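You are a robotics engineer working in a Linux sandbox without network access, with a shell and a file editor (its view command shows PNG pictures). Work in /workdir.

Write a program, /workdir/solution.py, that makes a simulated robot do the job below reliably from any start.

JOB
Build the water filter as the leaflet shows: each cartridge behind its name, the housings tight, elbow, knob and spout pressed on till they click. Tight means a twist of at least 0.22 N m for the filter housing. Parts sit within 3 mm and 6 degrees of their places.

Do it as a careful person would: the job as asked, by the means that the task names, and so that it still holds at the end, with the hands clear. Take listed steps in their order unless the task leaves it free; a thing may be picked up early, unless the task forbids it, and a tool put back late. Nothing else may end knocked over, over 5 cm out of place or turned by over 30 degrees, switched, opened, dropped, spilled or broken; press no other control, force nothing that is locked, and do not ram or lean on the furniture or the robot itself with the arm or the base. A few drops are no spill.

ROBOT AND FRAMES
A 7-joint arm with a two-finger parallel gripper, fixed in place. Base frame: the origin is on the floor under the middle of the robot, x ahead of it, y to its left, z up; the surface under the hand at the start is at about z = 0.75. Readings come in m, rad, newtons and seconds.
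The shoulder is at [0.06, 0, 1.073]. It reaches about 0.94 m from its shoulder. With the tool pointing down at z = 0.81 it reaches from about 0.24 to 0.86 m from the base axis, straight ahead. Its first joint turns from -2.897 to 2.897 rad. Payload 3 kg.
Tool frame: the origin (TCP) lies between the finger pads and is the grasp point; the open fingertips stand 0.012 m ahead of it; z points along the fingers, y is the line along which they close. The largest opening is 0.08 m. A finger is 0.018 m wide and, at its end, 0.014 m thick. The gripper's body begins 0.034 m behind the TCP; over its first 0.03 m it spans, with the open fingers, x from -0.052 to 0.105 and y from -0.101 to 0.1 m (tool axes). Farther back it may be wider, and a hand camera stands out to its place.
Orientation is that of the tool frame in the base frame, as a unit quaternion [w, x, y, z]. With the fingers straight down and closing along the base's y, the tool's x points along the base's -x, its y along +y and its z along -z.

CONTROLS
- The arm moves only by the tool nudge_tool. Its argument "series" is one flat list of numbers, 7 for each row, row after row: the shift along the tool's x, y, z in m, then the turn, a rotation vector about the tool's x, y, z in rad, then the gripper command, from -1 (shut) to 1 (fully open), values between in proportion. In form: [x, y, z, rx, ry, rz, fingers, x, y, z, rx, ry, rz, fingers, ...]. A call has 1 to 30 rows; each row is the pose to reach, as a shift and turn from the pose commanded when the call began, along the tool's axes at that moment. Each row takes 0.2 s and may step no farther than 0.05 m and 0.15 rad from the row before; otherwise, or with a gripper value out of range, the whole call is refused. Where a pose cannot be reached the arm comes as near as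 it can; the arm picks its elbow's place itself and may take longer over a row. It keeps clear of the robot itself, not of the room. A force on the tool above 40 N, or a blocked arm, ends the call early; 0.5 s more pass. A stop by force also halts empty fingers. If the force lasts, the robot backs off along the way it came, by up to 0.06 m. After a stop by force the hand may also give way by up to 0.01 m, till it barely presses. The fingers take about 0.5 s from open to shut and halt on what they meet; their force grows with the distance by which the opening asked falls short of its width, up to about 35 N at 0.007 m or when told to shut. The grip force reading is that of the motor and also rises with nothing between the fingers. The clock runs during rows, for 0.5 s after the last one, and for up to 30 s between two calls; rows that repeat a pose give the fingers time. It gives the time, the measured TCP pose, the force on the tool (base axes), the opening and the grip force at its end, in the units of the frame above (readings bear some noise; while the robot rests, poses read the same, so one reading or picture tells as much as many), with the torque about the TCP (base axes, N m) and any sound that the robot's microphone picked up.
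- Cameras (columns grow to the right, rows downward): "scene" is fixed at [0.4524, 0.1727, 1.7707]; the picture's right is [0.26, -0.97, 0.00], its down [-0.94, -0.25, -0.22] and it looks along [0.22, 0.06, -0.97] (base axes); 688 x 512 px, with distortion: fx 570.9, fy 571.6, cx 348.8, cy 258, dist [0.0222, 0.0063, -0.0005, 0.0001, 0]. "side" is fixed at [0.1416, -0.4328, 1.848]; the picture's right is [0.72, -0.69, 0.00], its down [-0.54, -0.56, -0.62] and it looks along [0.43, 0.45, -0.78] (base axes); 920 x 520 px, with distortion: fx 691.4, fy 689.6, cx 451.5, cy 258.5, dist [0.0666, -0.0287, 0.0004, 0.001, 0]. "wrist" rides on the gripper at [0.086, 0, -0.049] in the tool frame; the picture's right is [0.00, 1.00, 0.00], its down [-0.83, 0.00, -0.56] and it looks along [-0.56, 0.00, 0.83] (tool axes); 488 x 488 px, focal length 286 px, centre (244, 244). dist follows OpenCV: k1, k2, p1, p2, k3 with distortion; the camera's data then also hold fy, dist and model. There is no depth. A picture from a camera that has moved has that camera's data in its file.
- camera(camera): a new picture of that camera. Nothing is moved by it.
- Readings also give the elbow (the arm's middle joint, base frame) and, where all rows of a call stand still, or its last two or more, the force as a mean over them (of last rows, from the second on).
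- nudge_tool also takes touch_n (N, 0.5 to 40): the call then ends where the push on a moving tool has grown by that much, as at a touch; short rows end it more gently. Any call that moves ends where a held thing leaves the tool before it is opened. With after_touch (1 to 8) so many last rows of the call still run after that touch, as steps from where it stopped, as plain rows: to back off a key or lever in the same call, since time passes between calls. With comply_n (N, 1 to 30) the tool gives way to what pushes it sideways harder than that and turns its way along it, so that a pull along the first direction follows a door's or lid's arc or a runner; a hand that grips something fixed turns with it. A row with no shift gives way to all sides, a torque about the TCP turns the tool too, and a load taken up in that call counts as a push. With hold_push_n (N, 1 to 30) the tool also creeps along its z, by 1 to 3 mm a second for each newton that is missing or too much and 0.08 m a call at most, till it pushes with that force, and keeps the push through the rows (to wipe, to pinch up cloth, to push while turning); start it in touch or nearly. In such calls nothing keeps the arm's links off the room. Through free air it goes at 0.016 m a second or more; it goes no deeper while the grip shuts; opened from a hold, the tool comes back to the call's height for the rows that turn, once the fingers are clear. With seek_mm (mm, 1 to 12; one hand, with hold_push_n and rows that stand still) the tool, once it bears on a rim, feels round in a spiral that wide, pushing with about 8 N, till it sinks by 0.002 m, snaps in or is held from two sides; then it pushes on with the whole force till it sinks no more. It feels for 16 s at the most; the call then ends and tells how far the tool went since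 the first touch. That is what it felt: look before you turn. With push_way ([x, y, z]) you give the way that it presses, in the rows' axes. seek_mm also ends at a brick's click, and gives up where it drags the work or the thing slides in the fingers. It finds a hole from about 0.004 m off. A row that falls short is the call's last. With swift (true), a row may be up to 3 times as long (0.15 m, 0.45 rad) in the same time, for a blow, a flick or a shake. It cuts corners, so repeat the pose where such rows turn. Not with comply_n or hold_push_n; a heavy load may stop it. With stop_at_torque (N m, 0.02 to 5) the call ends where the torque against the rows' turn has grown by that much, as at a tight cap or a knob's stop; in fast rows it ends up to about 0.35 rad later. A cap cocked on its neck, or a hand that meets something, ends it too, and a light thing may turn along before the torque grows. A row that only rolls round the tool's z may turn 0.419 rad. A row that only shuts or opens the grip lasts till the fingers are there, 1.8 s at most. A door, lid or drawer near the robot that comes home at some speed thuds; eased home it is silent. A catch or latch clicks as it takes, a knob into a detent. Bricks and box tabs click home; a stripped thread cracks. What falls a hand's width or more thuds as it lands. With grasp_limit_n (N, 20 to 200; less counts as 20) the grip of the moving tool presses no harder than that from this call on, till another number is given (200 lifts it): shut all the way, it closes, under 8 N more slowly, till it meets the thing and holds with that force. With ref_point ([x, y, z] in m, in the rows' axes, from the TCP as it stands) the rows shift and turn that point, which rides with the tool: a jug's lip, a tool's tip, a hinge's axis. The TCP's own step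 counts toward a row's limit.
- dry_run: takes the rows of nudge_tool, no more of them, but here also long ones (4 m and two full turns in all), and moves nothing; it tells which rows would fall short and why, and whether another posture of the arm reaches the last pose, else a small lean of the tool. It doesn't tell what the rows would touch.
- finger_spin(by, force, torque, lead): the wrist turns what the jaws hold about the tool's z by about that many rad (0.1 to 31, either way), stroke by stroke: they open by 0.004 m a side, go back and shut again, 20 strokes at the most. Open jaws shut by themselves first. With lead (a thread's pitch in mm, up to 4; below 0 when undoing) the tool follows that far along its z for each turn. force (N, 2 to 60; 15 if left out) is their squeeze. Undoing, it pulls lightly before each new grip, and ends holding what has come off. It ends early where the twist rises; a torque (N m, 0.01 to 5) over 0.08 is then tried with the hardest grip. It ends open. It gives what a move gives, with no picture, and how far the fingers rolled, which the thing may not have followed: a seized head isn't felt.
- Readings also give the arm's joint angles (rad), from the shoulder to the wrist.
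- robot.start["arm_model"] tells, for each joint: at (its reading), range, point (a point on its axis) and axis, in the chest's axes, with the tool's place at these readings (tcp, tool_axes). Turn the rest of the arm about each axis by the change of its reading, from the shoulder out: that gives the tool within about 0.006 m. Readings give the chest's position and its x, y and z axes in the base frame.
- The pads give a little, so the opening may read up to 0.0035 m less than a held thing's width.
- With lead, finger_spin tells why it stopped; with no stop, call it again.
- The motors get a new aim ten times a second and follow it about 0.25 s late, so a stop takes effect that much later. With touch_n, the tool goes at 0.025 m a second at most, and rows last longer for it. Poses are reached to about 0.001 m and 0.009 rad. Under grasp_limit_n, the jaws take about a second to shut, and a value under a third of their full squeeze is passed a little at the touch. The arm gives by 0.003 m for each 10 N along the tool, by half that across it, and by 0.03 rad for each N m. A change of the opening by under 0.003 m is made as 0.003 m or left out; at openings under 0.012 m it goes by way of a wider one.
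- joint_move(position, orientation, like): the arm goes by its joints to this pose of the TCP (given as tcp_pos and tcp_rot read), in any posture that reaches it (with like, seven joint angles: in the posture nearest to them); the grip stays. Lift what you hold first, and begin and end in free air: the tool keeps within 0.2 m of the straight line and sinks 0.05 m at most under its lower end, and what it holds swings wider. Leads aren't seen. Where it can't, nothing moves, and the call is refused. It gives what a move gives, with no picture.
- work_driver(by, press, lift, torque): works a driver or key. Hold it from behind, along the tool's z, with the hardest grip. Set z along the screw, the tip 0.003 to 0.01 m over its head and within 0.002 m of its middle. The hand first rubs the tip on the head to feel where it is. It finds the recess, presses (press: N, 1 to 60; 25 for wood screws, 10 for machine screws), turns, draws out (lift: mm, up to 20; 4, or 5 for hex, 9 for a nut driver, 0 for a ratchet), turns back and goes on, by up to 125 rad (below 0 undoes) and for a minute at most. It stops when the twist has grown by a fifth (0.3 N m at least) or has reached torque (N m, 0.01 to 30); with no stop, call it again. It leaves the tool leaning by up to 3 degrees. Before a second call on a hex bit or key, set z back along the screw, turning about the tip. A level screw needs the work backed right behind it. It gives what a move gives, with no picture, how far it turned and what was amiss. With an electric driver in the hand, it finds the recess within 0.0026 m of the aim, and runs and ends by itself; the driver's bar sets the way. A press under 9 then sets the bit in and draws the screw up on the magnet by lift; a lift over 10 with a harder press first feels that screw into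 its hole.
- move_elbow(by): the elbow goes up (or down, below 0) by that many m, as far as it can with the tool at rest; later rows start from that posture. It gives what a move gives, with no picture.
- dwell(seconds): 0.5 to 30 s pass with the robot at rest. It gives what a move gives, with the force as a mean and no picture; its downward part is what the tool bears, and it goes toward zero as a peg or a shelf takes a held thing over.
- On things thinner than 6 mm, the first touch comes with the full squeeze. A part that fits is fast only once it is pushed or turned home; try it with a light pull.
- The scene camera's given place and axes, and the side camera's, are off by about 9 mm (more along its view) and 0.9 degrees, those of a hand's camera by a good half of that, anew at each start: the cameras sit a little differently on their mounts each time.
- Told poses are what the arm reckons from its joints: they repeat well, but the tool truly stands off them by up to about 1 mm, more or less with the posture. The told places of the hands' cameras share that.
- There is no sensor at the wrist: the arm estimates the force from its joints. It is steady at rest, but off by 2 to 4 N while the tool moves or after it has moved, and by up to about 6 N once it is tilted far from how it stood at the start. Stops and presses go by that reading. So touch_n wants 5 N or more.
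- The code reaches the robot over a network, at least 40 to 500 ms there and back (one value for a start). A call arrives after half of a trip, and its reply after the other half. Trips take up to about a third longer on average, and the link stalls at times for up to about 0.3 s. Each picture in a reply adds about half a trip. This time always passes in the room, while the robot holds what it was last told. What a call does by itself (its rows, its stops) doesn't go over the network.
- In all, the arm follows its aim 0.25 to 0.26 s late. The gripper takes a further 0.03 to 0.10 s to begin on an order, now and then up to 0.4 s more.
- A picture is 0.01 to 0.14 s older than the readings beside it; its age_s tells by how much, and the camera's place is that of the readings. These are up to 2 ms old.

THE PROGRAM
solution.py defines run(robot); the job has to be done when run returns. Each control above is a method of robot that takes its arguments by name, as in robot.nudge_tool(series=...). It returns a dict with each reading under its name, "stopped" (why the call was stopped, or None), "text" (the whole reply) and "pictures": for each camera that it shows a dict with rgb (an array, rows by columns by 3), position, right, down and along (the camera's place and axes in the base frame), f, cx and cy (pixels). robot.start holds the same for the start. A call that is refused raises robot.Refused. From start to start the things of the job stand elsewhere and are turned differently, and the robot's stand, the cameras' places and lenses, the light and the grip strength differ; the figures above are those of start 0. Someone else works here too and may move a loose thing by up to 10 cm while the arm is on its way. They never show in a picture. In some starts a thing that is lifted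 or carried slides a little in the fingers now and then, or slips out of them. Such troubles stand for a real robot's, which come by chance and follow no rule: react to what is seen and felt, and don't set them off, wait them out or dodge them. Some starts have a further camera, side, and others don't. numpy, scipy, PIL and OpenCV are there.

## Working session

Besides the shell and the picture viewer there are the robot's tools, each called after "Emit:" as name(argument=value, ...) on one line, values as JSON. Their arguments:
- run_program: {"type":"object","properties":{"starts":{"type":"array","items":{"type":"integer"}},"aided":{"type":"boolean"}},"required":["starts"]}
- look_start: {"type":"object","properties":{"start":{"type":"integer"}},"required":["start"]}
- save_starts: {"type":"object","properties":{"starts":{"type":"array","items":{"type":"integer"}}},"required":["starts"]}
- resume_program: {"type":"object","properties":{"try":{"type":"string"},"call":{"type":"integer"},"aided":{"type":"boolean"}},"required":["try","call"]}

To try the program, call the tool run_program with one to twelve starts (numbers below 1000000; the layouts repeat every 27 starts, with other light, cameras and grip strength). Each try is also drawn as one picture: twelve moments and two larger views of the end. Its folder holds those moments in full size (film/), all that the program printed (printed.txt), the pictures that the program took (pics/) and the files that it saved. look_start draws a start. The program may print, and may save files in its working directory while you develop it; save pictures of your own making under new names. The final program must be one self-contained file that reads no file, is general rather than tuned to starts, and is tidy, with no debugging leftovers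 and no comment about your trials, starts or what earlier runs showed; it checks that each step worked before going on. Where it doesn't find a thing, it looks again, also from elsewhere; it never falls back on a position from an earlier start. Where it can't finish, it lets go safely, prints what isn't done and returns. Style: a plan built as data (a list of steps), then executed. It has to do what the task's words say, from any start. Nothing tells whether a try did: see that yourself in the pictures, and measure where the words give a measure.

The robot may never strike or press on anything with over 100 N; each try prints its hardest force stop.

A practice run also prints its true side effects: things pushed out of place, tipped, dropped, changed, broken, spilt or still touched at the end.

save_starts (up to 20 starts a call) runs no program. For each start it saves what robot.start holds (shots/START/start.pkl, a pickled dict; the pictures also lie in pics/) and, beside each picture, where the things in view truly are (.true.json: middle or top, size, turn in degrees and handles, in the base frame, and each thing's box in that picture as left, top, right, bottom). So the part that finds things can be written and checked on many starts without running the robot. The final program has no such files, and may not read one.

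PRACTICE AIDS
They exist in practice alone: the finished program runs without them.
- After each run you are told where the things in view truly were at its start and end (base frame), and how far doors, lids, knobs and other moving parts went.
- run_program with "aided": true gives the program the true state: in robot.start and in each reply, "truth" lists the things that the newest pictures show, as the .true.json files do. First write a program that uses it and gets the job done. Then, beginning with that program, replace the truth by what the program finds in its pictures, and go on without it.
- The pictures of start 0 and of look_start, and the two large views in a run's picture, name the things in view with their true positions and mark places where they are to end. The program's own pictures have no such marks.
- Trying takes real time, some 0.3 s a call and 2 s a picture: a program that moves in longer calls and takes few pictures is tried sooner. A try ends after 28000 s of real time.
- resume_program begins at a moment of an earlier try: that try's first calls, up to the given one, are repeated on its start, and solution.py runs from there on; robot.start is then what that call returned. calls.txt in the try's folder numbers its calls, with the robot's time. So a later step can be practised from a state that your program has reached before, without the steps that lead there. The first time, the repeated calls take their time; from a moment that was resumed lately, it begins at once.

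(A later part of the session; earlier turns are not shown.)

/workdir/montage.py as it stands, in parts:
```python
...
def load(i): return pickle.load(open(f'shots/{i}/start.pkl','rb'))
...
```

```bash
cd /workdir; ls; cat lib0.py; cat cam.py; cat geo.py
```

```text
cam.py
g7.pkl
geo.py
lib0.py
meas2.py
meas3.py
montage.py
mp.py
pics
runs
shots
solution.py
start0
tr.py
viz
import numpy as np, pickle
from scipy.spatial.transform import Rotation as Rot
def q2R(q): return Rot.from_quat([q[1],q[2],q[3],q[0]]).as_matrix()
def R2q(R):
    x,y,z,w=Rot.from_matrix(R).as_quat(); return [w,x,y,z]
DOWN=np.diag([-1.,1,-1])
def Rz(a): return Rot.from_rotvec([0,0,a]).as_matrix()
def Ry(a): return Rot.from_rotvec([0,a,0]).as_matrix()
def Rx(a): return Rot.from_rotvec([a,0,0]).as_matrix()
CAM=np.array([0.086,0,-0.049])
class Arm:
    def __init__(s,robot):
        s.r=robot; s.last=robot.start; s.p=np.array(s.last['tcp_pos']); s.R=q2R(s.last['tcp_rot']); s.g=1.0; s.n=0
    def move(s,p,R=None,g=None,step=0.04,rstep=0.13,hold=0,**kw):
        R=s.R if R is None else R; g=s.g if g is None else g
        p=np.array(p,float)
        while True:
            d=s.R.T@(p-s.p); w=Rot.from_matrix(s.R.T@R).as_rotvec()
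            n=max(1,int(np.ceil(max(np.linalg.norm(d)/step,np.linalg.norm(w)/rstep))))
            m=min(n,30-hold)
            rows=[[*(d*k/n),*(w*k/n),g] for k in range(1,m+1)]
            if m==n: rows+= [rows[-1]]*hold
            s.last=s.r.nudge_tool(series=[float(v) for r in rows for v in r],**kw)
            s.p=s.p+s.R@d*m/n; s.R=s.R@Rot.from_rotvec(w*m/n).as_matrix(); s.g=g
            if s.last['stopped']:
                print('STOP',s.last['stopped']); s.p=np.array(s.last['tcp_pos']); s.R=q2R(s.last['tcp_rot']); break
            if m==n: break
        return s.last
    def look(s,target,dist,yaw,pitch):
        R=Rz(yaw)@Ry(-pitch)@DOWN
        al=R@np.array([-0.56,0,0.83]); al/=np.linalg.norm(al)
        p=np.array(target)-al*dist-R@CAM
        return p,R
def G(w): return float(np.clip(w/0.04-1,-1,1))
def brief(r,tag=''):
    extra=[l for l in r['text'].split('\n') if l.split(':')[0] not in ('time','tcp_pos','tcp_rot','wrist_force','torque','gripper_width','finger_force','joint angles','elbow','chest position','chest axes',"joints allow a turn about the tool's z of")]
    print(f"{tag} t={r['time']} p={r['tcp_pos']} F={r['wrist_force']} T={r['torque']} w={r['gripper_width']} ff={r['finger_force']} {r['stopped'] or ''} {extra or ''}")
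def near(r,name,p):
    c=[t for t in r['truth'] if name in t['name']]
    return min(c,key=lambda t:np.linalg.norm(np.array(t['centre'][:2])-p[:2])) if c else None
def show(r,name,p):
    t=near(r,name,np.array(p)); print('   ',name,t and (t['centre'],t['size'],t['yaw'],t['tilt'],t['foot_top_z']))
    return t
def sync(a):
    a.p=np.array(a.last['tcp_pos']); a.R=q2R(a.last['tcp_rot'])
import numpy as np, cv2
def ray(p,uv):
    K=np.array([[p['f'],0,p['cx']],[0,p.get('fy',p['f']),p['cy']],[0,0,1.]])
    x=cv2.undistortPoints(np.array(uv,float).reshape(-1,1,2),K,np.array(p.get('dist',[0]*5),float)).reshape(-1,2)
    d=x[:,:1]*np.array(p['right'])+x[:,1:]*np.array(p['down'])+np.array(p['along'])
    return d/np.linalg.norm(d,axis=1,keepdims=True)
def onz(p,uv,z):
    d=ray(p,uv); o=np.array(p['position']); return o+d*((z-o[2])/d[:,2:])
def proj(p,P):
    P=np.array(P,float).reshape(-1,3)-np.array(p['position'])
    c=np.c_[P@np.array(p['right']),P@np.array(p['down']),P@np.array(p['along'])]
    x=c[:,:2]/c[:,2:]
    k=p.get('dist',[0]*5); r2=(x**2).sum(1,keepdims=True)
    xd=x*(1+k[0]*r2+k[1]*r2**2)+np.c_[2*k[2]*x[:,0]*x[:,1]+k[3]*(r2[:,0]+2*x[:,0]**2),k[2]*(r2[:,0]+2*x[:,1]**2)+2*k[3]*x[:,0]*x[:,1]]
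    return xd*[p['f'],p.get('fy',p['f'])]+[p['cx'],p['cy']]
def tri(obs):
    A=np.zeros((3,3));b=np.zeros(3)
    for p,uv in obs:
        d=ray(p,uv)[0];M=np.eye(3)-np.outer(d,d);A+=M;b+=M@np.array(p['position'])
    return np.linalg.solve(A,b)
import json,glob
def loadpic(run,n,cam='wrist'):
    f=glob.glob(f'runs/{run}*/pics/{n:03d}_{cam}.png')[0]
    p=json.load(open(f[:-3]+'json'))
    for k in ('position','right','down','along'): p[k]=np.array(p[k])
    p['rgb']=cv2.imread(f)[...,::-1].copy(); return p
def ortho(p,z,c,half,res=0.00025,yaw=0,gain=None):
    n=int(2*half/res); g=(np.arange(n)+0.5)*res-half
    X,Y=np.meshgrid(g,-g)
    ca,sa=np.cos(yaw),np.sin(yaw)
    P=np.c_[c[0]+ca*X.ravel()-sa*Y.ravel(),c[1]+sa*X.ravel()+ca*Y.ravel(),np.full(n*n,z)]
    uv=(proj(p,P)-0.5).astype(np.float32).reshape(n,n,2)
    return cv2.remap(p['rgb'],uv[...,0],uv[...,1],cv2.INTER_CUBIC)
def bright(im,g=0.6):
    x=im/255.; x=x/np.percentile(x,99.5); return (np.clip(x,0,1)**g*255).astype(np.uint8)
"""measuring tool: parametric circles / cylinders fitted to edges"""
import numpy as np, cv2
from cam import *; from lib0 import *; from montage import mont, save
def corr(p,x):
    R=np.c_[p['right'],p['down'],p['along']]; R=Rot.from_matrix(R).as_matrix(); o=dict(p); o['position']=p['position']+R@x[:3]; R=R@Rot.from_rotvec(x[3:6]).as_matrix()
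    o['right'],o['down'],o['along']=R.T; return o
def perp(a):
    u=np.cross(a,[0.31,0.52,0.8] if abs(a@[0.31,0.52,0.8])<0.9 else [1,0,0]); u/=np.linalg.norm(u); return u,np.cross(a,u)
def contour(solids,eye,n=36):
    P=[];T=[];I=[]
    t=np.arange(n)*2*np.pi/n
    for k,s in enumerate(solids):
        if s[0]=='l':
            a,b=np.array(s[1]),np.array(s[2]); f=np.linspace(.05,.95,20)[:,None]; P.append(a+f*(b-a)); T.append(np.tile(b-a,(20,1))); I+= [k]*20; continue
        kind,a,b,r0,r1,rims=s; a=np.array(a,float);b=np.array(b,float); ax=(b-a)/np.linalg.norm(b-a); u,v=perp(ax)
        for c,r,fl in ((a,r0,'a'),(b,r1,'b')):
            if fl in rims:
                P.append(c+r*(np.cos(t)[:,None]*u+np.sin(t)[:,None]*v)); T.append(-np.sin(t)[:,None]*u+np.cos(t)[:,None]*v); I+=[k]*n
        if 's' in rims:
            e=eye-a; e=e-(e@ax)*ax; d=np.linalg.norm(e); e/=d; w=np.cross(ax,e); c=min(r0/d,1); m=8
            f=np.linspace(.1,.9,m)[:,None]
            for sg in (-1,1):
                nrm=c*e+sg*np.sqrt(1-c*c)*w
                P.append(a+f*(b-a)+(r0+f*(r1-r0))*nrm); T.append(np.tile(ax,(m,1))); I+=[k]*m
    T=np.vstack(T); return np.vstack(P),T/np.linalg.norm(T,axis=1,keepdims=True),np.array(I)
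def hidden(P,eye,solids):
    h=np.zeros(len(P),bool); D=eye-P; D/=np.linalg.norm(D,axis=1,keepdims=True)
    for s in solids:
        if s[0]!='c': continue
        _,a,b,r0,r1,_=s; a=np.array(a,float); L=np.linalg.norm(np.array(b)-a); ax=(np.array(b)-a)/L; r=min(r0,r1)-0.0003
        O=P-a; oz=O@ax; dz=D@ax; Op=O-oz[:,None]*ax; Dp=D-dz[:,None]*ax
        A=(Dp**2).sum(1)+1e-12; B=(Op*Dp).sum(1); C=(Op**2).sum(1)-r*r; disc=B*B-A*C; q=np.sqrt(np.maximum(disc,0))
        dz=np.where(abs(dz)<1e-9,1e-9,dz); z0=(0.0001-oz)/dz; z1=(L-0.0001-oz)/dz
        lo=np.maximum(np.maximum((-B-q)/A,np.minimum(z0,z1)),0); hi=np.minimum((-B+q)/A,np.maximum(z0,z1))
        h|=(disc>0)&(hi>lo)
    return h
def feat(p):
    if 'L' not in p:
        L=np.log(cv2.GaussianBlur(p['rgb'].astype(np.float32),(0,0),0.7)+25); m=L.mean(2,keepdims=True); p['L']=m+2*(L-m)
    return p['L']
def fingers(uv): return (uv[:,1]>325)&(abs(uv[:,0]-244)>85)
def fit(pics,model,x0,sig,scheds=(6,4,3,2,1.5,1,1,.7,.7),cam=None,mask=fingers,verbose=True):
    """x: dict of params; cam: 6-vector, free if 'cam' in sig"""
    names=[k for k in sig if k!='cam']; x=np.r_[cam if cam is not None else np.zeros(6),[x0[k] for k in names]].astype(float); xs=x.copy()
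    S=np.r_[[0.006]*3+[0.012]*3 if 'cam' in sig else [1e-7]*6,[sig[k] for k in names]]
    def pts(x,i):
        d=dict(x0); d.update(zip(names,x[6:])); q=corr(pics[i],x[:6]); sol,R,t=model(d)
        eye=R.T@(q['position']-t); P,T,I=contour(sol,eye)
        return proj(q,P@R.T+t),q,P,T,I,sol,eye,R,t
    for s in scheds:
        JJ=[];RR=[];ds=np.arange(-3*s-1,3*s+1.01,0.25)
        for i,p in enumerate(pics):
            uv,q,P,T,I,sol,eye,R,t=pts(x,i)
            tg=proj(q,(P+1e-4*T)@R.T+t)-uv; tg/=np.linalg.norm(tg,axis=1,keepdims=True); n=np.c_[-tg[:,1],tg[:,0]]
            ok=~hidden(P,eye,sol)&(uv.min(1)>5)&(uv.max(1)<483)&~mask(uv)
            J=np.array([((pts(x+np.eye(len(x))[k]*1e-5,i)[0]-uv)*n).sum(1)/1e-5 if S[k]>1e-6 else np.zeros(len(uv)) for k in range(len(x))]).T
            g=uv[:,None]+ds[None,:,None]*n[:,None]-0.5
            smp=lambda o:sum(cv2.remap(feat(p),(g+o*n[:,None]+k*tg[:,None]).astype(np.float32),None,cv2.INTER_LINEAR) for k in (-1,0,1))/3
            e=np.linalg.norm(smp(.6)-smp(-.6),axis=2)
            pk=np.zeros_like(e); pk[:,1:-1]=(e[:,1:-1]>=e[:,:-2])&(e[:,1:-1]>e[:,2:])
            JJ.append(J[ok]);RR.append((pk*e**2/(e**2+0.08**2))[ok])
        J=np.vstack(JJ);Rs=np.vstack(RR);dx=np.zeros(len(x))
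        for it in range(15):
            w=Rs*np.exp(-0.5*((ds[None]-(J@dx)[:,None])/s)**2); W=w.sum(1); m=(w*ds).sum(1)/(W+1e-9); W=W/(W+0.15)
            H=(J.T*W)@J/s**2+np.diag(1/S**2); dx=np.linalg.solve(H,(J.T*W)@m/s**2-(x-xs)/S**2)
        x+=dx
    sd=np.sqrt(np.diag(np.linalg.inv(H)))
    if verbose:
        print('cam',np.round(x[:6]*1000,1),np.round(sd[:6]*1000,2),'inl',W.mean().round(2),'rms',np.sqrt((W*(m-J@dx)**2).sum()/W.sum()).round(2))
        print({k:f'{v*1000:.1f}±{e*1000:.2f}' for k,v,e in zip(names,x[6:],sd[6:])})
    ims=[]
    for i,p in enumerate(pics):
        uv,q,P,T,I,sol,eye,R,t=pts(x,i); ok=~hidden(P,eye,sol)&(uv.min(1)>0)&(uv.max(1)<488)
        lo=np.maximum(uv[ok].min(0)-10,0).astype(int); hi=np.minimum(uv[ok].max(0)+10,488).astype(int); sc=620/(hi-lo).max()
        im=cv2.resize(bright(p['rgb'][lo[1]:hi[1],lo[0]:hi[0]],0.8),None,fx=sc,fy=sc,interpolation=cv2.INTER_CUBIC)
        for u in (uv[ok]-lo)*sc-0.5: cv2.circle(im,(int(u[0]*8),int(u[1]*8)),10,(255,255,0),-1,cv2.LINE_AA,3)
        ims.append(im)
    d=dict(x0); d.update(zip(names,x[6:]))
    return d,x[:6],ims
def Z(x,y,z0,z1,r0,r1=None,rims='abs',kind='c'): return (kind,(x,y,z0),(x,y,z1),r0,r0 if r1 is None else r1,rims)
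def base(d):
    h=d['h']; S=[]
    for x in (-d['bx'],0,d['bx']):
        S+=[Z(x,d['by'],h,d['bz1'],d['br']),Z(x,d['by'],d['bz1'],d['bz'],d['br'],d['br2'],'b'),Z(x,d['by'],d['bz'],d['pz1'],d['pr'],None,'s'),Z(x,d['by'],d['pz1'],d['pz'],d['pr'],d['pr2'],'b')]
    for x in (-d['sx'],d['sx']):
        S+=[Z(x,d['sy'],h,d['sz'],d['sr']),Z(x,d['sy'],d['sz1'],d['sz'],d['hr'],d['hr2'],'ab','h')]
    S+=[Z(0,d['vy'],h,d['vz'],d['vr']),Z(0,d['vy'],d['vz'],d['tz'],d['tr'],None,'b')]
    c=[(-d['lx'],-d['ly']),(d['lx'],-d['ly']),(d['lx'],d['ly']),(-d['lx'],d['ly'])]
    S+=[('l',(*c[i],d['lz']),(*c[(i+1)%4],d['lz'])) for i in range(4)]
    return S,Rz(d['yaw']),np.array([d['x'],d['y'],d['z']])
B0=dict(z=0.75,h=.028,bx=.089,by=.028,bz1=.040,bz=.042,br=.0235,br2=.0215,pr=.006,pr2=.003,pz1=.055,pz=.058,sx=.109,sy=-.048,sz=.044,sz1=.042,sr=.012,hr=.0065,hr2=.0085,vy=-.048,vz=.034,vr=.012,tz=.046,tr=.0025,lx=.1345,ly=.0695,lz=.0275)
```

```bash
cd /workdir; cat solution.py | tail -n 150; cat tr.py montage.py mp.py; cat meas3.py
```

```text
import numpy as np, pickle
from scipy.spatial.transform import Rotation as Rot
def q2R(q): return Rot.from_quat([q[1],q[2],q[3],q[0]]).as_matrix()
def R2q(R):
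    x,y,z,w=Rot.from_matrix(R).as_quat(); return [w,x,y,z]
DOWN=np.diag([-1.,1,-1])
def Rz(a): return Rot.from_rotvec([0,0,a]).as_matrix()
def Ry(a): return Rot.from_rotvec([0,a,0]).as_matrix()
def Rx(a): return Rot.from_rotvec([a,0,0]).as_matrix()
CAM=np.array([0.086,0,-0.049])
class Arm:
    def __init__(s,robot):
        s.r=robot; s.last=robot.start; s.p=np.array(s.last['tcp_pos']); s.R=q2R(s.last['tcp_rot']); s.g=1.0; s.n=0
    def move(s,p,R=None,g=None,step=0.04,rstep=0.13,hold=0,**kw):
        R=s.R if R is None else R; g=s.g if g is None else g
        p=np.array(p,float)
        while True:
            d=s.R.T@(p-s.p); w=Rot.from_matrix(s.R.T@R).as_rotvec()
            n=max(1,int(np.ceil(max(np.linalg.norm(d)/step,np.linalg.norm(w)/rstep))))
            m=min(n,30-hold)
            rows=[[*(d*k/n),*(w*k/n),g] for k in range(1,m+1)]
            if m==n: rows+= [rows[-1]]*hold
            s.last=s.r.nudge_tool(series=[float(v) for r in rows for v in r],**kw)
            s.p=s.p+s.R@d*m/n; s.R=s.R@Rot.from_rotvec(w*m/n).as_matrix(); s.g=g
            if s.last['stopped']:
                print('STOP',s.last['stopped']); s.p=np.array(s.last['tcp_pos']); s.R=q2R(s.last['tcp_rot']); break
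            if m==n: break
        return s.last
    def look(s,target,dist,yaw,pitch):
        R=Rz(yaw)@Ry(-pitch)@DOWN
        al=R@np.array([-0.56,0,0.83]); al/=np.linalg.norm(al)
        p=np.array(target)-al*dist-R@CAM
        return p,R
def G(w): return float(np.clip(w/0.04-1,-1,1))
def brief(r,tag=''):
    extra=[l for l in r['text'].split('\n') if l.split(':')[0] not in ('time','tcp_pos','tcp_rot','wrist_force','torque','gripper_width','finger_force','joint angles','elbow','chest position','chest axes',"joints allow a turn about the tool's z of")]
    print(f"{tag} t={r['time']} p={r['tcp_pos']} F={r['wrist_force']} T={r['torque']} w={r['gripper_width']} ff={r['finger_force']} {r['stopped'] or ''} {extra or ''}")
def near(r,name,p):
    c=[t for t in r['truth'] if name in t['name']]
    return min(c,key=lambda t:np.linalg.norm(np.array(t['centre'][:2])-p[:2])) if c else None
def show(r,name,p):
    t=near(r,name,np.array(p)); print('   ',name,t and (t['centre'],t['size'],t['yaw'],t['tilt'],t['foot_top_z']))
    return t
def sync(a):
    a.p=np.array(a.last['tcp_pos']); a.R=q2R(a.last['tcp_rot'])
def run(robot):
    a=Arm(robot); s=robot.start
    st={}
    def base(r):
        b=near(r,'filter base',np.zeros(2)); st['R']=Rz(np.radians(b['yaw'])); st['c']=np.array([*b['centre'][:2],0.75]); st['yaw']=np.radians(b['yaw']); print('    base',b['centre'],b['yaw'])
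    base(s)
    W=lambda x,y,z: st['c']+st['R']@np.array([x,y,z])
    cam=lambda c='wrist': robot.camera(camera=c)
    up=lambda z=1.05: a.move([*a.p[:2],z],step=0.03)
    # slide the base by its middle boss
    t=W(0,.028,.042+.006); R=Rz(0.0)@DOWN
    a.move(t+[0,0,.1],R,g=G(.065)); a.move(t,step=.02); brief(a.move(t,g=-1,hold=2),'grip base')
    r=a.move(t+[-.03,0,0],step=.005,hold=2); brief(r,'slid'); base(r)
    r=a.move(t+[-.10,0,0],Rz(-1.0)@DOWN,step=.005,rstep=.05,hold=2); brief(r,'slid'); base(r)
    a.move(a.p,g=G(.065),hold=1); up(0.95); base(cam())
    # ring by its wall
    c=np.array([0.673,0.318,0.768]); R=Rz(np.pi/2)@DOWN
    a.move(c+[-0.027,0,0.15],R,g=G(0.016)); a.move(c+[-0.027,0,0.0095],step=0.02)
    r=a.move(a.p,g=-1,hold=2); brief(r,'shut'); show(r,'ring',c)
    up(0.9); t=W(0,0.028,0.042)
    a.move(t+[-0.026,0,0.08]); r=a.move(t+[-0.026,0,0.014],step=.02); brief(r,'over'); show(r,'ring',t)
    r=a.move(a.p,g=G(0.009),hold=2); brief(r,'open'); up(0.9); show(cam(),'ring',t); base(a.last)
    # cartridge
    c=np.array([0.572,0.415,0.803]); R=Rz(0.3)@DOWN
    up(0.95); a.move(c+[0,0,0.15],R,g=G(0.065)); a.move(c+[0,0,0.025],step=0.02)
    r=a.move(a.p,g=-1,hold=2); brief(r,'shut'); show(r,'carbon',c)
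    up(0.95); show(a.last,'carbon',c); t=W(0,0.028,0.042)
    a.move(t+[0,0,0.14]); r=a.move(t+[0,0,0.07+0.025]); brief(r,'over'); show(r,'carbon',t)
    r=a.move(t+[0,0,0.06],touch_n=8); brief(r,'down'); show(r,'carbon',t); sync(a)
    r=a.move(a.p,g=G(0.065),hold=2); brief(r,'open'); up(); show(cam(),'carbon',t); base(a.last); t=W(0,0.028,0.032)
    # housing
    c=np.array([0.574,-0.128,0.822]); R=Rz(0.0)@DOWN
    a.move(c+[0,0,0.2],R,g=G(0.065)); a.move(c+[0,0,0.062],step=0.02); cam()
    r=a.move(a.p,g=-1,hold=2); brief(r,'shut'); show(r,'filter housing',c)
    r=up(); brief(r,'lift'); show(cam(),'filter housing',c)
    a.move([*t[:2],a.p[2]]); r=a.move(t+[0,0,0.1+0.126+0.01]); brief(r,'over'); show(cam(),'filter housing',t)
    r=a.move(t+[0,0,0.126+.025],step=.02);  brief(r,'low'); show(cam(),'filter housing',t)
    r=a.move(t+[0,0,0.12],touch_n=8); brief(r,'down'); show(r,'filter housing',t); sync(a); base(r)
    for k in range(3):
        r=robot.finger_spin(by=20,force=30,torque=0.3,lead=3); a.last=r; brief(r,'spin'); show(cam(),'filter housing',t); base(r); sync(a)
    a.g=G(0.06); up(); show(cam(),'filter housing',t); cam('side')
    # elbow, knob, spout
    def press(name,t,R,pz):
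        r=a.move(t+[0,0,0.016+.008],R,step=.02); brief(r,'over'); show(cam(),name,t)
        r=a.move(t+[0,0,-0.004],touch_n=6); brief(r,'touch'); show(r,name,t); sync(a)
        for k in range(7):
            r=a.move(a.p+[0,0,-0.0015],hold=2); brief(r,'push'); show(r,name,t)
            if r['wrist_force'][2]>27: break
        r=a.move(np.array(r['tcp_pos'])+[0,0,0.001],hold=2); brief(r,'relax'); show(r,name,t)
        r=a.move(a.p+[0,0,0.002],hold=2); brief(r,'pull'); show(r,name,t)
        r=a.move(a.p-[0,0,0.002],g=G(.045),hold=2); a.move(a.p-0.05*a.R[:,2]); up(); show(cam(),name,t); base(a.last)
    c=np.array([0.549+0,-0.225,0.76]); e=near(s,'elbow',c); c=np.array(e['centre'])-Rz(np.radians(e['yaw']))@[0,-0.0102,0.02]; print(c)
    R=Rz(np.radians(e['yaw']+90))@Ry(-.3)@DOWN; g=c+[0,0,.03]
    a.move([*g[:2],1.05],R,g=G(.045)); a.move(g+[0,0,.05]); a.move(g,step=.02); cam(); r=a.move(a.p,g=-1,hold=2); brief(r,'shut'); show(r,'elbow',c)
    up(); R=Rz(st['yaw']+np.pi/2)@Ry(-.3)@DOWN; t=W(-.108,-.046,.03+.03); a.move([*t[:2],1.05],R); press('elbow',t,R,0)
    c=np.array([0.648,-0.224,0.758]); R=Rz(0.0)@Ry(-.3)@DOWN; g=c+[0,0,.016]
    a.move([*g[:2],1.05],R,g=G(.05)); a.move(g+[0,0,.05]); a.move(g,step=.02); cam(); r=a.move(a.p,g=-1,hold=2); brief(r,'shut'); show(r,'knob',c)
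    up(); R=Rz(st['yaw']+np.pi/2)@Ry(-.3)@DOWN; t=W(0,-.046,.0335+.016); a.move([*t[:2],1.05],R); press('knob',t,R,0)
import json,glob,numpy as np
def truth(i):
    d={}
    for f in sorted(glob.glob(f'shots/{i}/pics/*.true.json')):
        for t in json.load(open(f))['things']:
            d[(t['name'],tuple(t['centre']))]=t
    return list(d.values())
if __name__=='__main__':
  for i in range(40):
    T=truth(i)
    s=f'{i:2d} '
    for n in ['filter base','inlet elbow','filter spout','valve knob']:
        for t in T:
            if t['name']==n: s+=f"|{n.split()[1]} {t['centre'][0]:.2f},{t['centre'][1]:.2f},{t['centre'][2]:.3f} y{t['yaw']:.0f} t{t['tilt']} "
    R=[np.hypot(*t['centre'][:2]) for t in T]
    print(s,len(T),f'r {min(R):.2f}-{max(R):.2f}')
  print({(t['name'],tuple(t['size'])) for i in range(40) for t in truth(i)})
  print({(t['name'],t['tilt']) for i in range(40) for t in truth(i)})
import pickle,cv2,numpy as np,sys
def load(i): return pickle.load(open(f'shots/{i}/start.pkl','rb'))
def mont(ims,cols,w=None):
    h=max(i.shape[0] for i in ims); W=max(i.shape[1] for i in ims)
    rows=(len(ims)+cols-1)//cols
    M=np.zeros((rows*h,cols*W,3),np.uint8)
    for k,i in enumerate(ims):
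        if i.ndim==2: i=np.dstack([i]*3)
        M[k//cols*h:k//cols*h+i.shape[0],k%cols*W:k%cols*W+i.shape[1]]=i
    return M
def save(n,im): cv2.imwrite('viz/'+n+'.png',im[...,::-1] if im.ndim==3 else im)
if __name__=='__main__':
    for g in range(3):
        save(f'sc{g}',mont([load(i)['pictures']['scene']['rgb'] for i in range(9*g,9*g+9)],3))
    for i in range(40):
        s=load(i); print(i,s['tcp_pos'],s['tcp_rot'],s['chest position'],{c:(p['rgb'].shape[:2],p['f'],np.round(p['position'],2).tolist()) for c,p in s['pictures'].items()})
import sys,glob,cv2,numpy as np
from montage import mont
def pics(run,cam='wrist'):
    return sorted(glob.glob(f'runs/{run}*/pics/*_{cam}.png'))
if __name__=='__main__':
    fs=pics(sys.argv[1]); a,b=int(sys.argv[2]),int(sys.argv[3]); sc=float(sys.argv[4]) if len(sys.argv)>4 else 1; cols=int(sys.argv[5]) if len(sys.argv)>5 else 3
    ims=[]
    for f in fs[a:b]:
        im=cv2.resize(cv2.imread(f),None,fx=sc,fy=sc,interpolation=cv2.INTER_CUBIC)
        cv2.putText(im,f.split('/')[-1][:3],(5,20),0,0.6,(0,255,255),2); ims.append(im)
    cv2.imwrite('viz/m.png',mont(ims,cols))
from meas2 import *
I3=np.eye(3)
def at(d): return I3,np.array([d['x'],d['y'],d['z']])
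def housing(d): return [Z(0,0,0,d['z1'],d['r1']),Z(0,0,d['z1'],d['z2'],d['r2'],None,'s','g'),Z(0,0,d['z2'],d['z3'],d['r3']),Z(0,0,d['z3'],d['z4'],d['r4'],None,'as'),Z(0,0,d['z4'],d['z5'],d['r4'],d['r5'],'b')],*at(d)
def knob(d): return [Z(0,0,0,d['z1'],d['r1'],None,'as'),Z(0,0,d['z1'],d['z2'],d['r1'],d['r2'],'ab')],*at(d)
def cart(d): return [Z(0,0,0,d['z1'],d['r1']),Z(0,0,d['z1'],d['z2'],d['r2'],None,'s'),Z(0,0,d['z2'],d['z3'],d['r1']),Z(0,0,d['z3']-.002,d['z3'],d['r4'],None,'b','h')],*at(d)
def ring(d): return [Z(0,0,0,d['z1'],d['r1'],None,'ab','h'),Z(0,0,0,d['z1'],d['r2'],None,'ab','h')],*at(d)
def holder(d): return [Z(0,0,0,d['z1'],d['r1']),Z(0,0,0,d['z1'],d['r2'],None,'b','h')],*at(d)
out=[]
def go(ns,m,d,fix=(),L=L,cam=cam):
    pics=[L(n) for n in ns]
    d,_,ims=fit(pics,m,d,dict(x=.003,y=.003),cam=cam,scheds=(4,3,2),verbose=False)
    d,_,ims=fit(pics,m,d,{k:.002 for k in d if k not in('z',)+fix},cam=cam,scheds=(2,2,1.5,1,1,.7,.7)); out.extend(ims[:2])
go((112,106),housing,dict(x=.432,y=-.469,z=.758,z1=.014,r1=.029,z2=.104,r2=.027,z3=.11,r3=.029,z4=.126,r4=.02,z5=.128,r5=.018),('z5',))
go((100,63,51,82),knob,dict(x=.357,y=-.545,z=.758,z1=.018,r1=.015,z2=.02,r2=.013))
go((118,124),cart,dict(x=.742,y=-.022,z=.758,z1=.004,r1=.021,z2=.086,r2=.02,z3=.09,r4=.009),('z3',))
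go((130,118),ring,dict(x=.678,y=-.099,z=.766,z1=.004,r1=.029,r2=.025))
p=corr(L(51),cam); h=onz(p,[(240,287)],0.774)[0]
go((100,51,63,94),holder,dict(x=h[0],y=h[1],z=.758,z1=.016,r1=.014,r2=.0065))
p=corr(L(69),cam); h=onz(p,[(260,251)],0.774)[0]
go((76,69,82,88),holder,dict(x=h[0],y=h[1],z=.758,z1=.016,r1=.014,r2=.0065))
save('m',cv2.resize(mont(out,4),None,fx=.78,fy=.78))
```

View /workdir/start0/pics/000_scene.png

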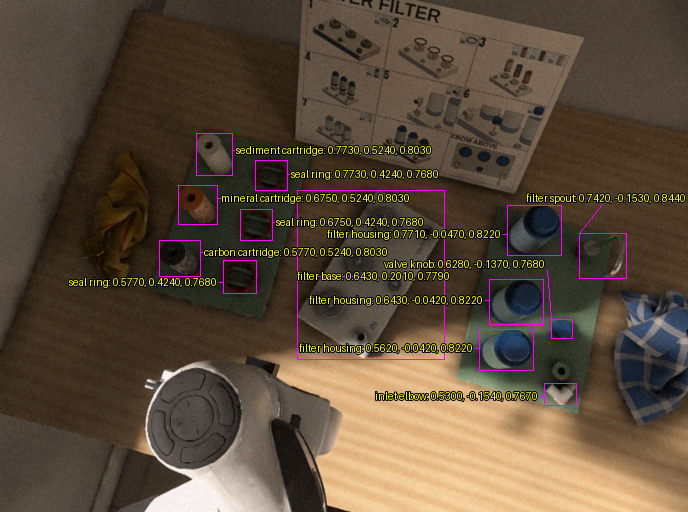

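```bash
cd /workdir; python3 -c "
from montage import *
s=load(1)
print(s.keys()); print(s['text']); print(s['arm_model'])
"; python3 tr.py | head -30; ls viz; cat shots/1/pics/000_scene.true.json | head -c 2500
```

```text
dict_keys(['stopped', 'text', 'time', 'tcp_pos', 'tcp_rot', 'wrist_force', 'torque', 'gripper_width', 'finger_force', 'joint angles', 'elbow', 'chest position', 'chest axes', 'pictures', 'arm_model'])
time: 0.0
tcp_pos: [0.4254, 0.1634, 1.0152]
tcp_rot: [0.001, 0.0, 1.0, 0.0]
wrist_force: [0.0, 0.0, 0.0]
torque: [0.0, 0.0, 0.0]
gripper_width: 0.08
finger_force: 0.2
joint angles: [0.377, -0.377, 0.044, 2.621, 0.021, 0.897, 0.403]
elbow: [0.0219, -0.0112, 1.397]
chest position: [-0.0001, -0.0001, 1.073]
chest axes: [[1.0, 0.0, 0.0], [0.0, 1.0, 0.0], [0.0, 0.0, 1.0]]
{'at': [0.37699, -0.37717, 0.04328, 2.62061, 0.02042, 0.89675, 0.40404], 'range': [[-2.86234, 2.86234], [-1.72788, 1.72788], [-2.86234, 2.86234], [0.10472, 3.03687], [-2.86234, 2.86234], [-0.57596, 3.12414], [-3.64774, 2.07694]], 'point': [[0.06, 0.0, 0.0], [0.06, 0.0, 0.0], [-0.0482, -0.0428, 0.2938], [0.0217, -0.0113, 0.3241], [0.3444, 0.1287, 0.1493], [0.3444, 0.1287, 0.1493], [0.4254, 0.1634, 0.0424]], 'axis': [[0.0, 0.0, 1.0], [-0.3682, 0.9298, 0.0], [-0.3424, -0.1356, 0.9297], [-0.4052, 0.9141, -0.0159], [0.7189, 0.3078, -0.6233], [-0.3936, 0.9193, 0.0], [0.0009, 0.0004, -1.0]], 'slides': [False, False, False, False, False, False, False], 'tcp': [0.4255, 0.1634, -0.0576], 'tool_axes': [[-1.0, -0.0005, -0.0009], [-0.0005, 1.0, 0.0004], [0.0009, 0.0004, -1.0]]}
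 0 |base 0.64,0.20,0.779 y-17 t0 |elbow 0.53,-0.15,0.767 y-119 t90 |spout 0.74,-0.15,0.844 y-92 t3 |knob 0.63,-0.14,0.768 y-79 t0  13 r 0.55-0.93
 1 |base 0.64,0.10,0.779 y-32 t0 |elbow 0.55,-0.23,0.780 y-89 t0 |spout 0.74,-0.22,0.844 y-89 t3 |knob 0.65,-0.22,0.768 y91 t0  14 r 0.59-0.89
 2 |base 0.66,0.14,0.779 y15 t0 |elbow 0.59,-0.18,0.767 y-140 t90 |spout 0.80,-0.20,0.844 y-93 t3 |knob 0.70,-0.20,0.768 y87 t0  15 r 0.62-0.92
 3 |base 0.66,0.09,0.779 y157 t0 |elbow 0.53,-0.22,0.767 y-163 t90 |spout 0.74,-0.23,0.844 y-88 t3 |knob 0.63,-0.22,0.768 y-127 t0  15 r 0.57-0.88
 4 |base 0.62,0.14,0.779 y-44 t0 |elbow 0.56,-0.23,0.767 y-43 t90 |spout 0.74,-0.20,0.844 y-87 t3 |knob 0.66,-0.20,0.768 y-149 t0  14 r 0.58-0.90
 5 |base 0.47,0.53,0.779 y3 t0 |elbow 0.65,0.20,0.780 y-40 t0 |spout 0.77,0.38,0.767 y-130 t94 |knob 0.71,0.28,0.768 y140 t0  14 r 0.64-0.90
 6 |base 0.68,0.07,0.779 y-22 t0 |elbow 0.55,-0.24,0.780 y-87 t0 |spout 0.74,-0.23,0.844 y-87 t3 |knob 0.63,-0.23,0.768 y-63 t0  14 r 0.57-0.88
 7 |base 0.78,0.04,0.779 y79 t0 |elbow 0.60,-0.30,0.780 y-89 t0 |spout 0.80,-0.30,0.768 y-10 t94 |knob 0.70,-0.29,0.768 y91 t0  14 r 0.64-0.89
 8 |base 0.74,0.04,0.779 y-97 t0 |elbow 0.60,-0.30,0.780 y-87 t0 |spout 0.80,-0.29,0.844 y-88 t3 |knob 0.71,-0.30,0.768 y-167 t0  13 r 0.64-0.90
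 9 |base 0.72,0.15,0.779 y-106 t0 |elbow 0.55,-0.19,0.780 y-91 t0 |spout 0.74,-0.20,0.844 y-91 t3 |knob 0.66,-0.21,0.768 y26 t0  14 r 0.57-0.91
10 |base 0.61,-0.01,0.779 y176 t0 |elbow 0.52,-0.29,0.767 y-68 t90 |spout 0.75,-0.28,0.844 y-91 t3 |knob 0.66,-0.28,0.768 y89 t0  14 r 0.60-0.86
11 |base 0.61,-0.02,0.779 y-162 t0 |elbow 0.55,-0.32,0.780 y-95 t0 |spout 0.74,-0.34,0.844 y-95 t3 |knob 0.64,-0.33,0.768 y85 t0  14 r 0.60-0.82
12 |base 0.61,0.04,0.779 y93 t0 |elbow 0.56,-0.29,0.780 y-90 t0 |spout 0.80,-0.31,0.763 y-50 t90 |knob 0.66,-0.29,0.768 y90 t0  15 r 0.61-0.86
13 |base 0.73,0.10,0.779 y-177 t0 |elbow 0.59,-0.23,0.780 y-94 t0 |spout 0.80,-0.23,0.768 y176 t94 |knob 0.69,-0.24,0.768 y86 t0  13 r 0.62-0.94
14 |base 0.61,-0.30,0.779 y141 t0 |elbow 0.28,-0.47,0.767 y174 t90 |spout 0.45,-0.63,0.763 y-87 t90 |knob 0.36,-0.55,0.768 y52 t0  13 r 0.54-0.90
15 |base 0.63,0.13,0.779 y-170 t0 |elbow 0.56,-0.24,0.780 y-90 t0 |spout 0.75,-0.23,0.844 y-90 t3 |knob 0.67,-0.25,0.768 y-97 t0  14 r 0.58-0.85
16 |base 0.67,0.14,0.779 y1 t0 |elbow 0.54,-0.25,0.780 y-89 t0 |spout 0.79,-0.26,0.763 y-23 t90 |knob 0.64,-0.25,0.768 y91 t0  13 r 0.58-0.87
17 |base 0.65,0.00,0.779 y-133 t0 |elbow 0.55,-0.33,0.780 y-91 t0 |spout 0.74,-0.33,0.844 y-92 t3 |knob 0.65,-0.33,0.768 y89 t0  13 r 0.60-0.82
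18 |base 0.68,-0.01,0.779 y-8 t0 |elbow 0.62,-0.33,0.780 y-116 t3 |spout 0.79,-0.33,0.844 y-90 t3 |knob 0.71,-0.33,0.768 y-2 t0  14 r 0.64-0.86
19 |base 0.50,0.55,0.779 y-44 t0 |elbow 0.63,0.20,0.780 y-48 t0 |spout 0.77,0.33,0.844 y-48 t3 |knob 0.71,0.27,0.768 y8 t0  14 r 0.63-0.87
20 |base 0.69,0.10,0.779 y-171 t0 |elbow 0.55,-0.26,0.770 y-92 t180 |spout 0.75,-0.18,0.844 y-91 t3 |knob 0.66,-0.18,0.768 y89 t0  15 r 0.57-0.89
21 |base 0.64,0.05,0.779 y-177 t0 |elbow 0.55,-0.22,0.780 y-97 t0 |spout 0.74,-0.24,0.844 y-97 t3 |knob 0.64,-0.23,0.768 y83 t0  15 r 0.59-0.87
22 |base 0.63,0.05,0.779 y11 t0 |elbow 0.56,-0.29,0.780 y-90 t0 |spout 0.76,-0.29,0.768 y-117 t94 |knob 0.66,-0.29,0.768 y90 t0  14 r 0.62-0.86
23 |base 0.68,0.04,0.779 y8 t0 |elbow 0.56,-0.24,0.780 y-90 t0 |spout 0.76,-0.24,0.844 y-90 t3 |knob 0.66,-0.24,0.768 y90 t0  13 r 0.59-0.89
24 |base 0.67,0.05,0.779 y-160 t0 |elbow 0.55,-0.28,0.780 y-95 t0 |spout 0.74,-0.30,0.844 y-95 t3 |knob 0.66,-0.31,0.768 y-85 t0  15 r 0.61-0.83
25 |base 0.69,0.00,0.779 y179 t0 |elbow 0.61,-0.32,0.780 y-82 t0 |spout 0.80,-0.29,0.768 y-99 t94 |knob 0.70,-0.30,0.768 y98 t0  13 r 0.64-0.87
26 |base 0.70,0.13,0.779 y177 t0 |elbow 0.60,-0.19,0.780 y-86 t0 |spout 0.80,-0.17,0.844 y-86 t3 |knob 0.70,-0.18,0.768 y94 t0  13 r 0.61-0.92
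27 |base 0.64,0.20,0.779 y-17 t0 |elbow 0.53,-0.15,0.767 y-119 t90 |spout 0.74,-0.15,0.844 y-92 t3 |knob 0.63,-0.14,0.768 y-79 t0  13 r 0.55-0.93
28 |base 0.64,0.10,0.779 y-32 t0 |elbow 0.55,-0.23,0.780 y-89 t0 |spout 0.74,-0.22,0.844 y-89 t3 |knob 0.65,-0.22,0.768 y91 t0  14 r 0.59-0.89
29 |base 0.66,0.14,0.779 y15 t0 |elbow 0.59,-0.18,0.767 y-140 t90 |spout 0.80,-0.20,0.844 y-93 t3 |knob 0.70,-0.20,0.768 y87 t0  13 r 0.62-0.92
a.png
b.png
leaf.png
m.png
sc0.png
sc1.png
sc2.png
{"time_s": 0.0, "things": [{"name": "filter base", "centre": [0.642, 0.096, 0.779], "size": [0.27, 0.14, 0.058], "yaw": -32.0, "tilt": 0, "foot_top_z": [0.75, 0.808], "box": [279, 209, 452, 358]}, {"name": "seal ring", "centre": [0.575, 0.315, 0.768], "size": [0.058, 0.058, 0.004], "yaw": 92.0, "tilt": 0, "foot_top_z": [0.766, 0.77], "box": [220, 248, 253, 281]}, {"name": "sediment cartridge", "centre": [0.785, 0.418, 0.803], "size": [0.042, 0.042, 0.09], "yaw": 155.0, "tilt": 0, "foot_top_z": [0.758, 0.848], "box": [219, 112, 251, 157]}, {"name": "seal ring", "centre": [0.673, 0.318, 0.768], "size": [0.058, 0.058, 0.004], "yaw": 92.0, "tilt": 0, "foot_top_z": [0.766, 0.77], "box": [244, 201, 276, 231]}, {"name": "carbon cartridge", "centre": [0.572, 0.415, 0.803], "size": [0.042, 0.042, 0.09], "yaw": 92.0, "tilt": 0, "foot_top_z": [0.758, 0.848], "box": [159, 217, 199, 256]}, {"name": "seal ring", "centre": [0.771, 0.321, 0.768], "size": [0.058, 0.058, 0.004], "yaw": 92.0, "tilt": 0, "foot_top_z": [0.766, 0.77], "box": [267, 155, 299, 185]}, {"name": "mineral cartridge", "centre": [0.689, 0.423, 0.803], "size": [0.042, 0.042, 0.09], "yaw": 6.0, "tilt": 0, "foot_top_z": [0.758, 0.848], "box": [190, 156, 225, 199]}, {"name": "filter housing", "centre": [0.574, -0.128, 0.822], "size": [0.059, 0.058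, 0.128], "yaw": -171.0, "tilt": 0, "foot_top_z": [0.758, 0.886], "box": [454, 345, 506, 389]}, {"name": "filter housing", "centre": [0.658, -0.118, 0.822], "size": [0.059, 0.058, 0.128], "yaw": 91.0, "tilt": 0, "foot_top_z": [0.758, 0.886], "box": [467, 293, 518, 340]}, {"name": "filter housing", "centre": [0.763, -0.135, 0.822], "size": [0.059, 0.058, 0.128], "yaw": 34.0, "tilt": 0, "foot_top_z": [0.758, 0.886], "box": [496, 239, 551, 290]}, {"name": "inlet elbow", "centre": [0.549, -0.225, 0.78], "size": [0.019, 0.04, 0.04], "yaw": -89.0, "tilt": 0, "foot_top_z": [0.76, 0.8], "box": [519, 397, 537, 423]}, {"name": "valve knob", "centre": [0.648, -0.224, 0.768], "size": [0.03, 0.03, 0.02], "yaw": 91.0, "tilt": 0, "foot_top_z": [0.758, 0.778], "box": [531, 345, 553, 364]}, {"name": "filter spout", "centre": [0.744, -0.223, 0.844], "size": [0.026, 0.079, 0.17], "yaw": -89.0, "tilt": 3, "foot_top_z": [0.757, 0.932], "box": [559, 268, 603, 311]}, {"name": "cartridge board", "centre": [0.671, 0.366, 0.758], "size": [0.21, 0.32, 0.016], "yaw": -88.0, "tilt": 0, "foot_top_z": [0.75, 0.766], "box": [145, 125, 325, 309]}]}Traceback (most recent call last):
  File "/workdir/tr.py", line 17, in <module>
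    print({(t['name'],tuple(t['size'])) for i in range(40) for t in truth(i)})
                            ~^^^^^^^^
KeyError: 'size'
```

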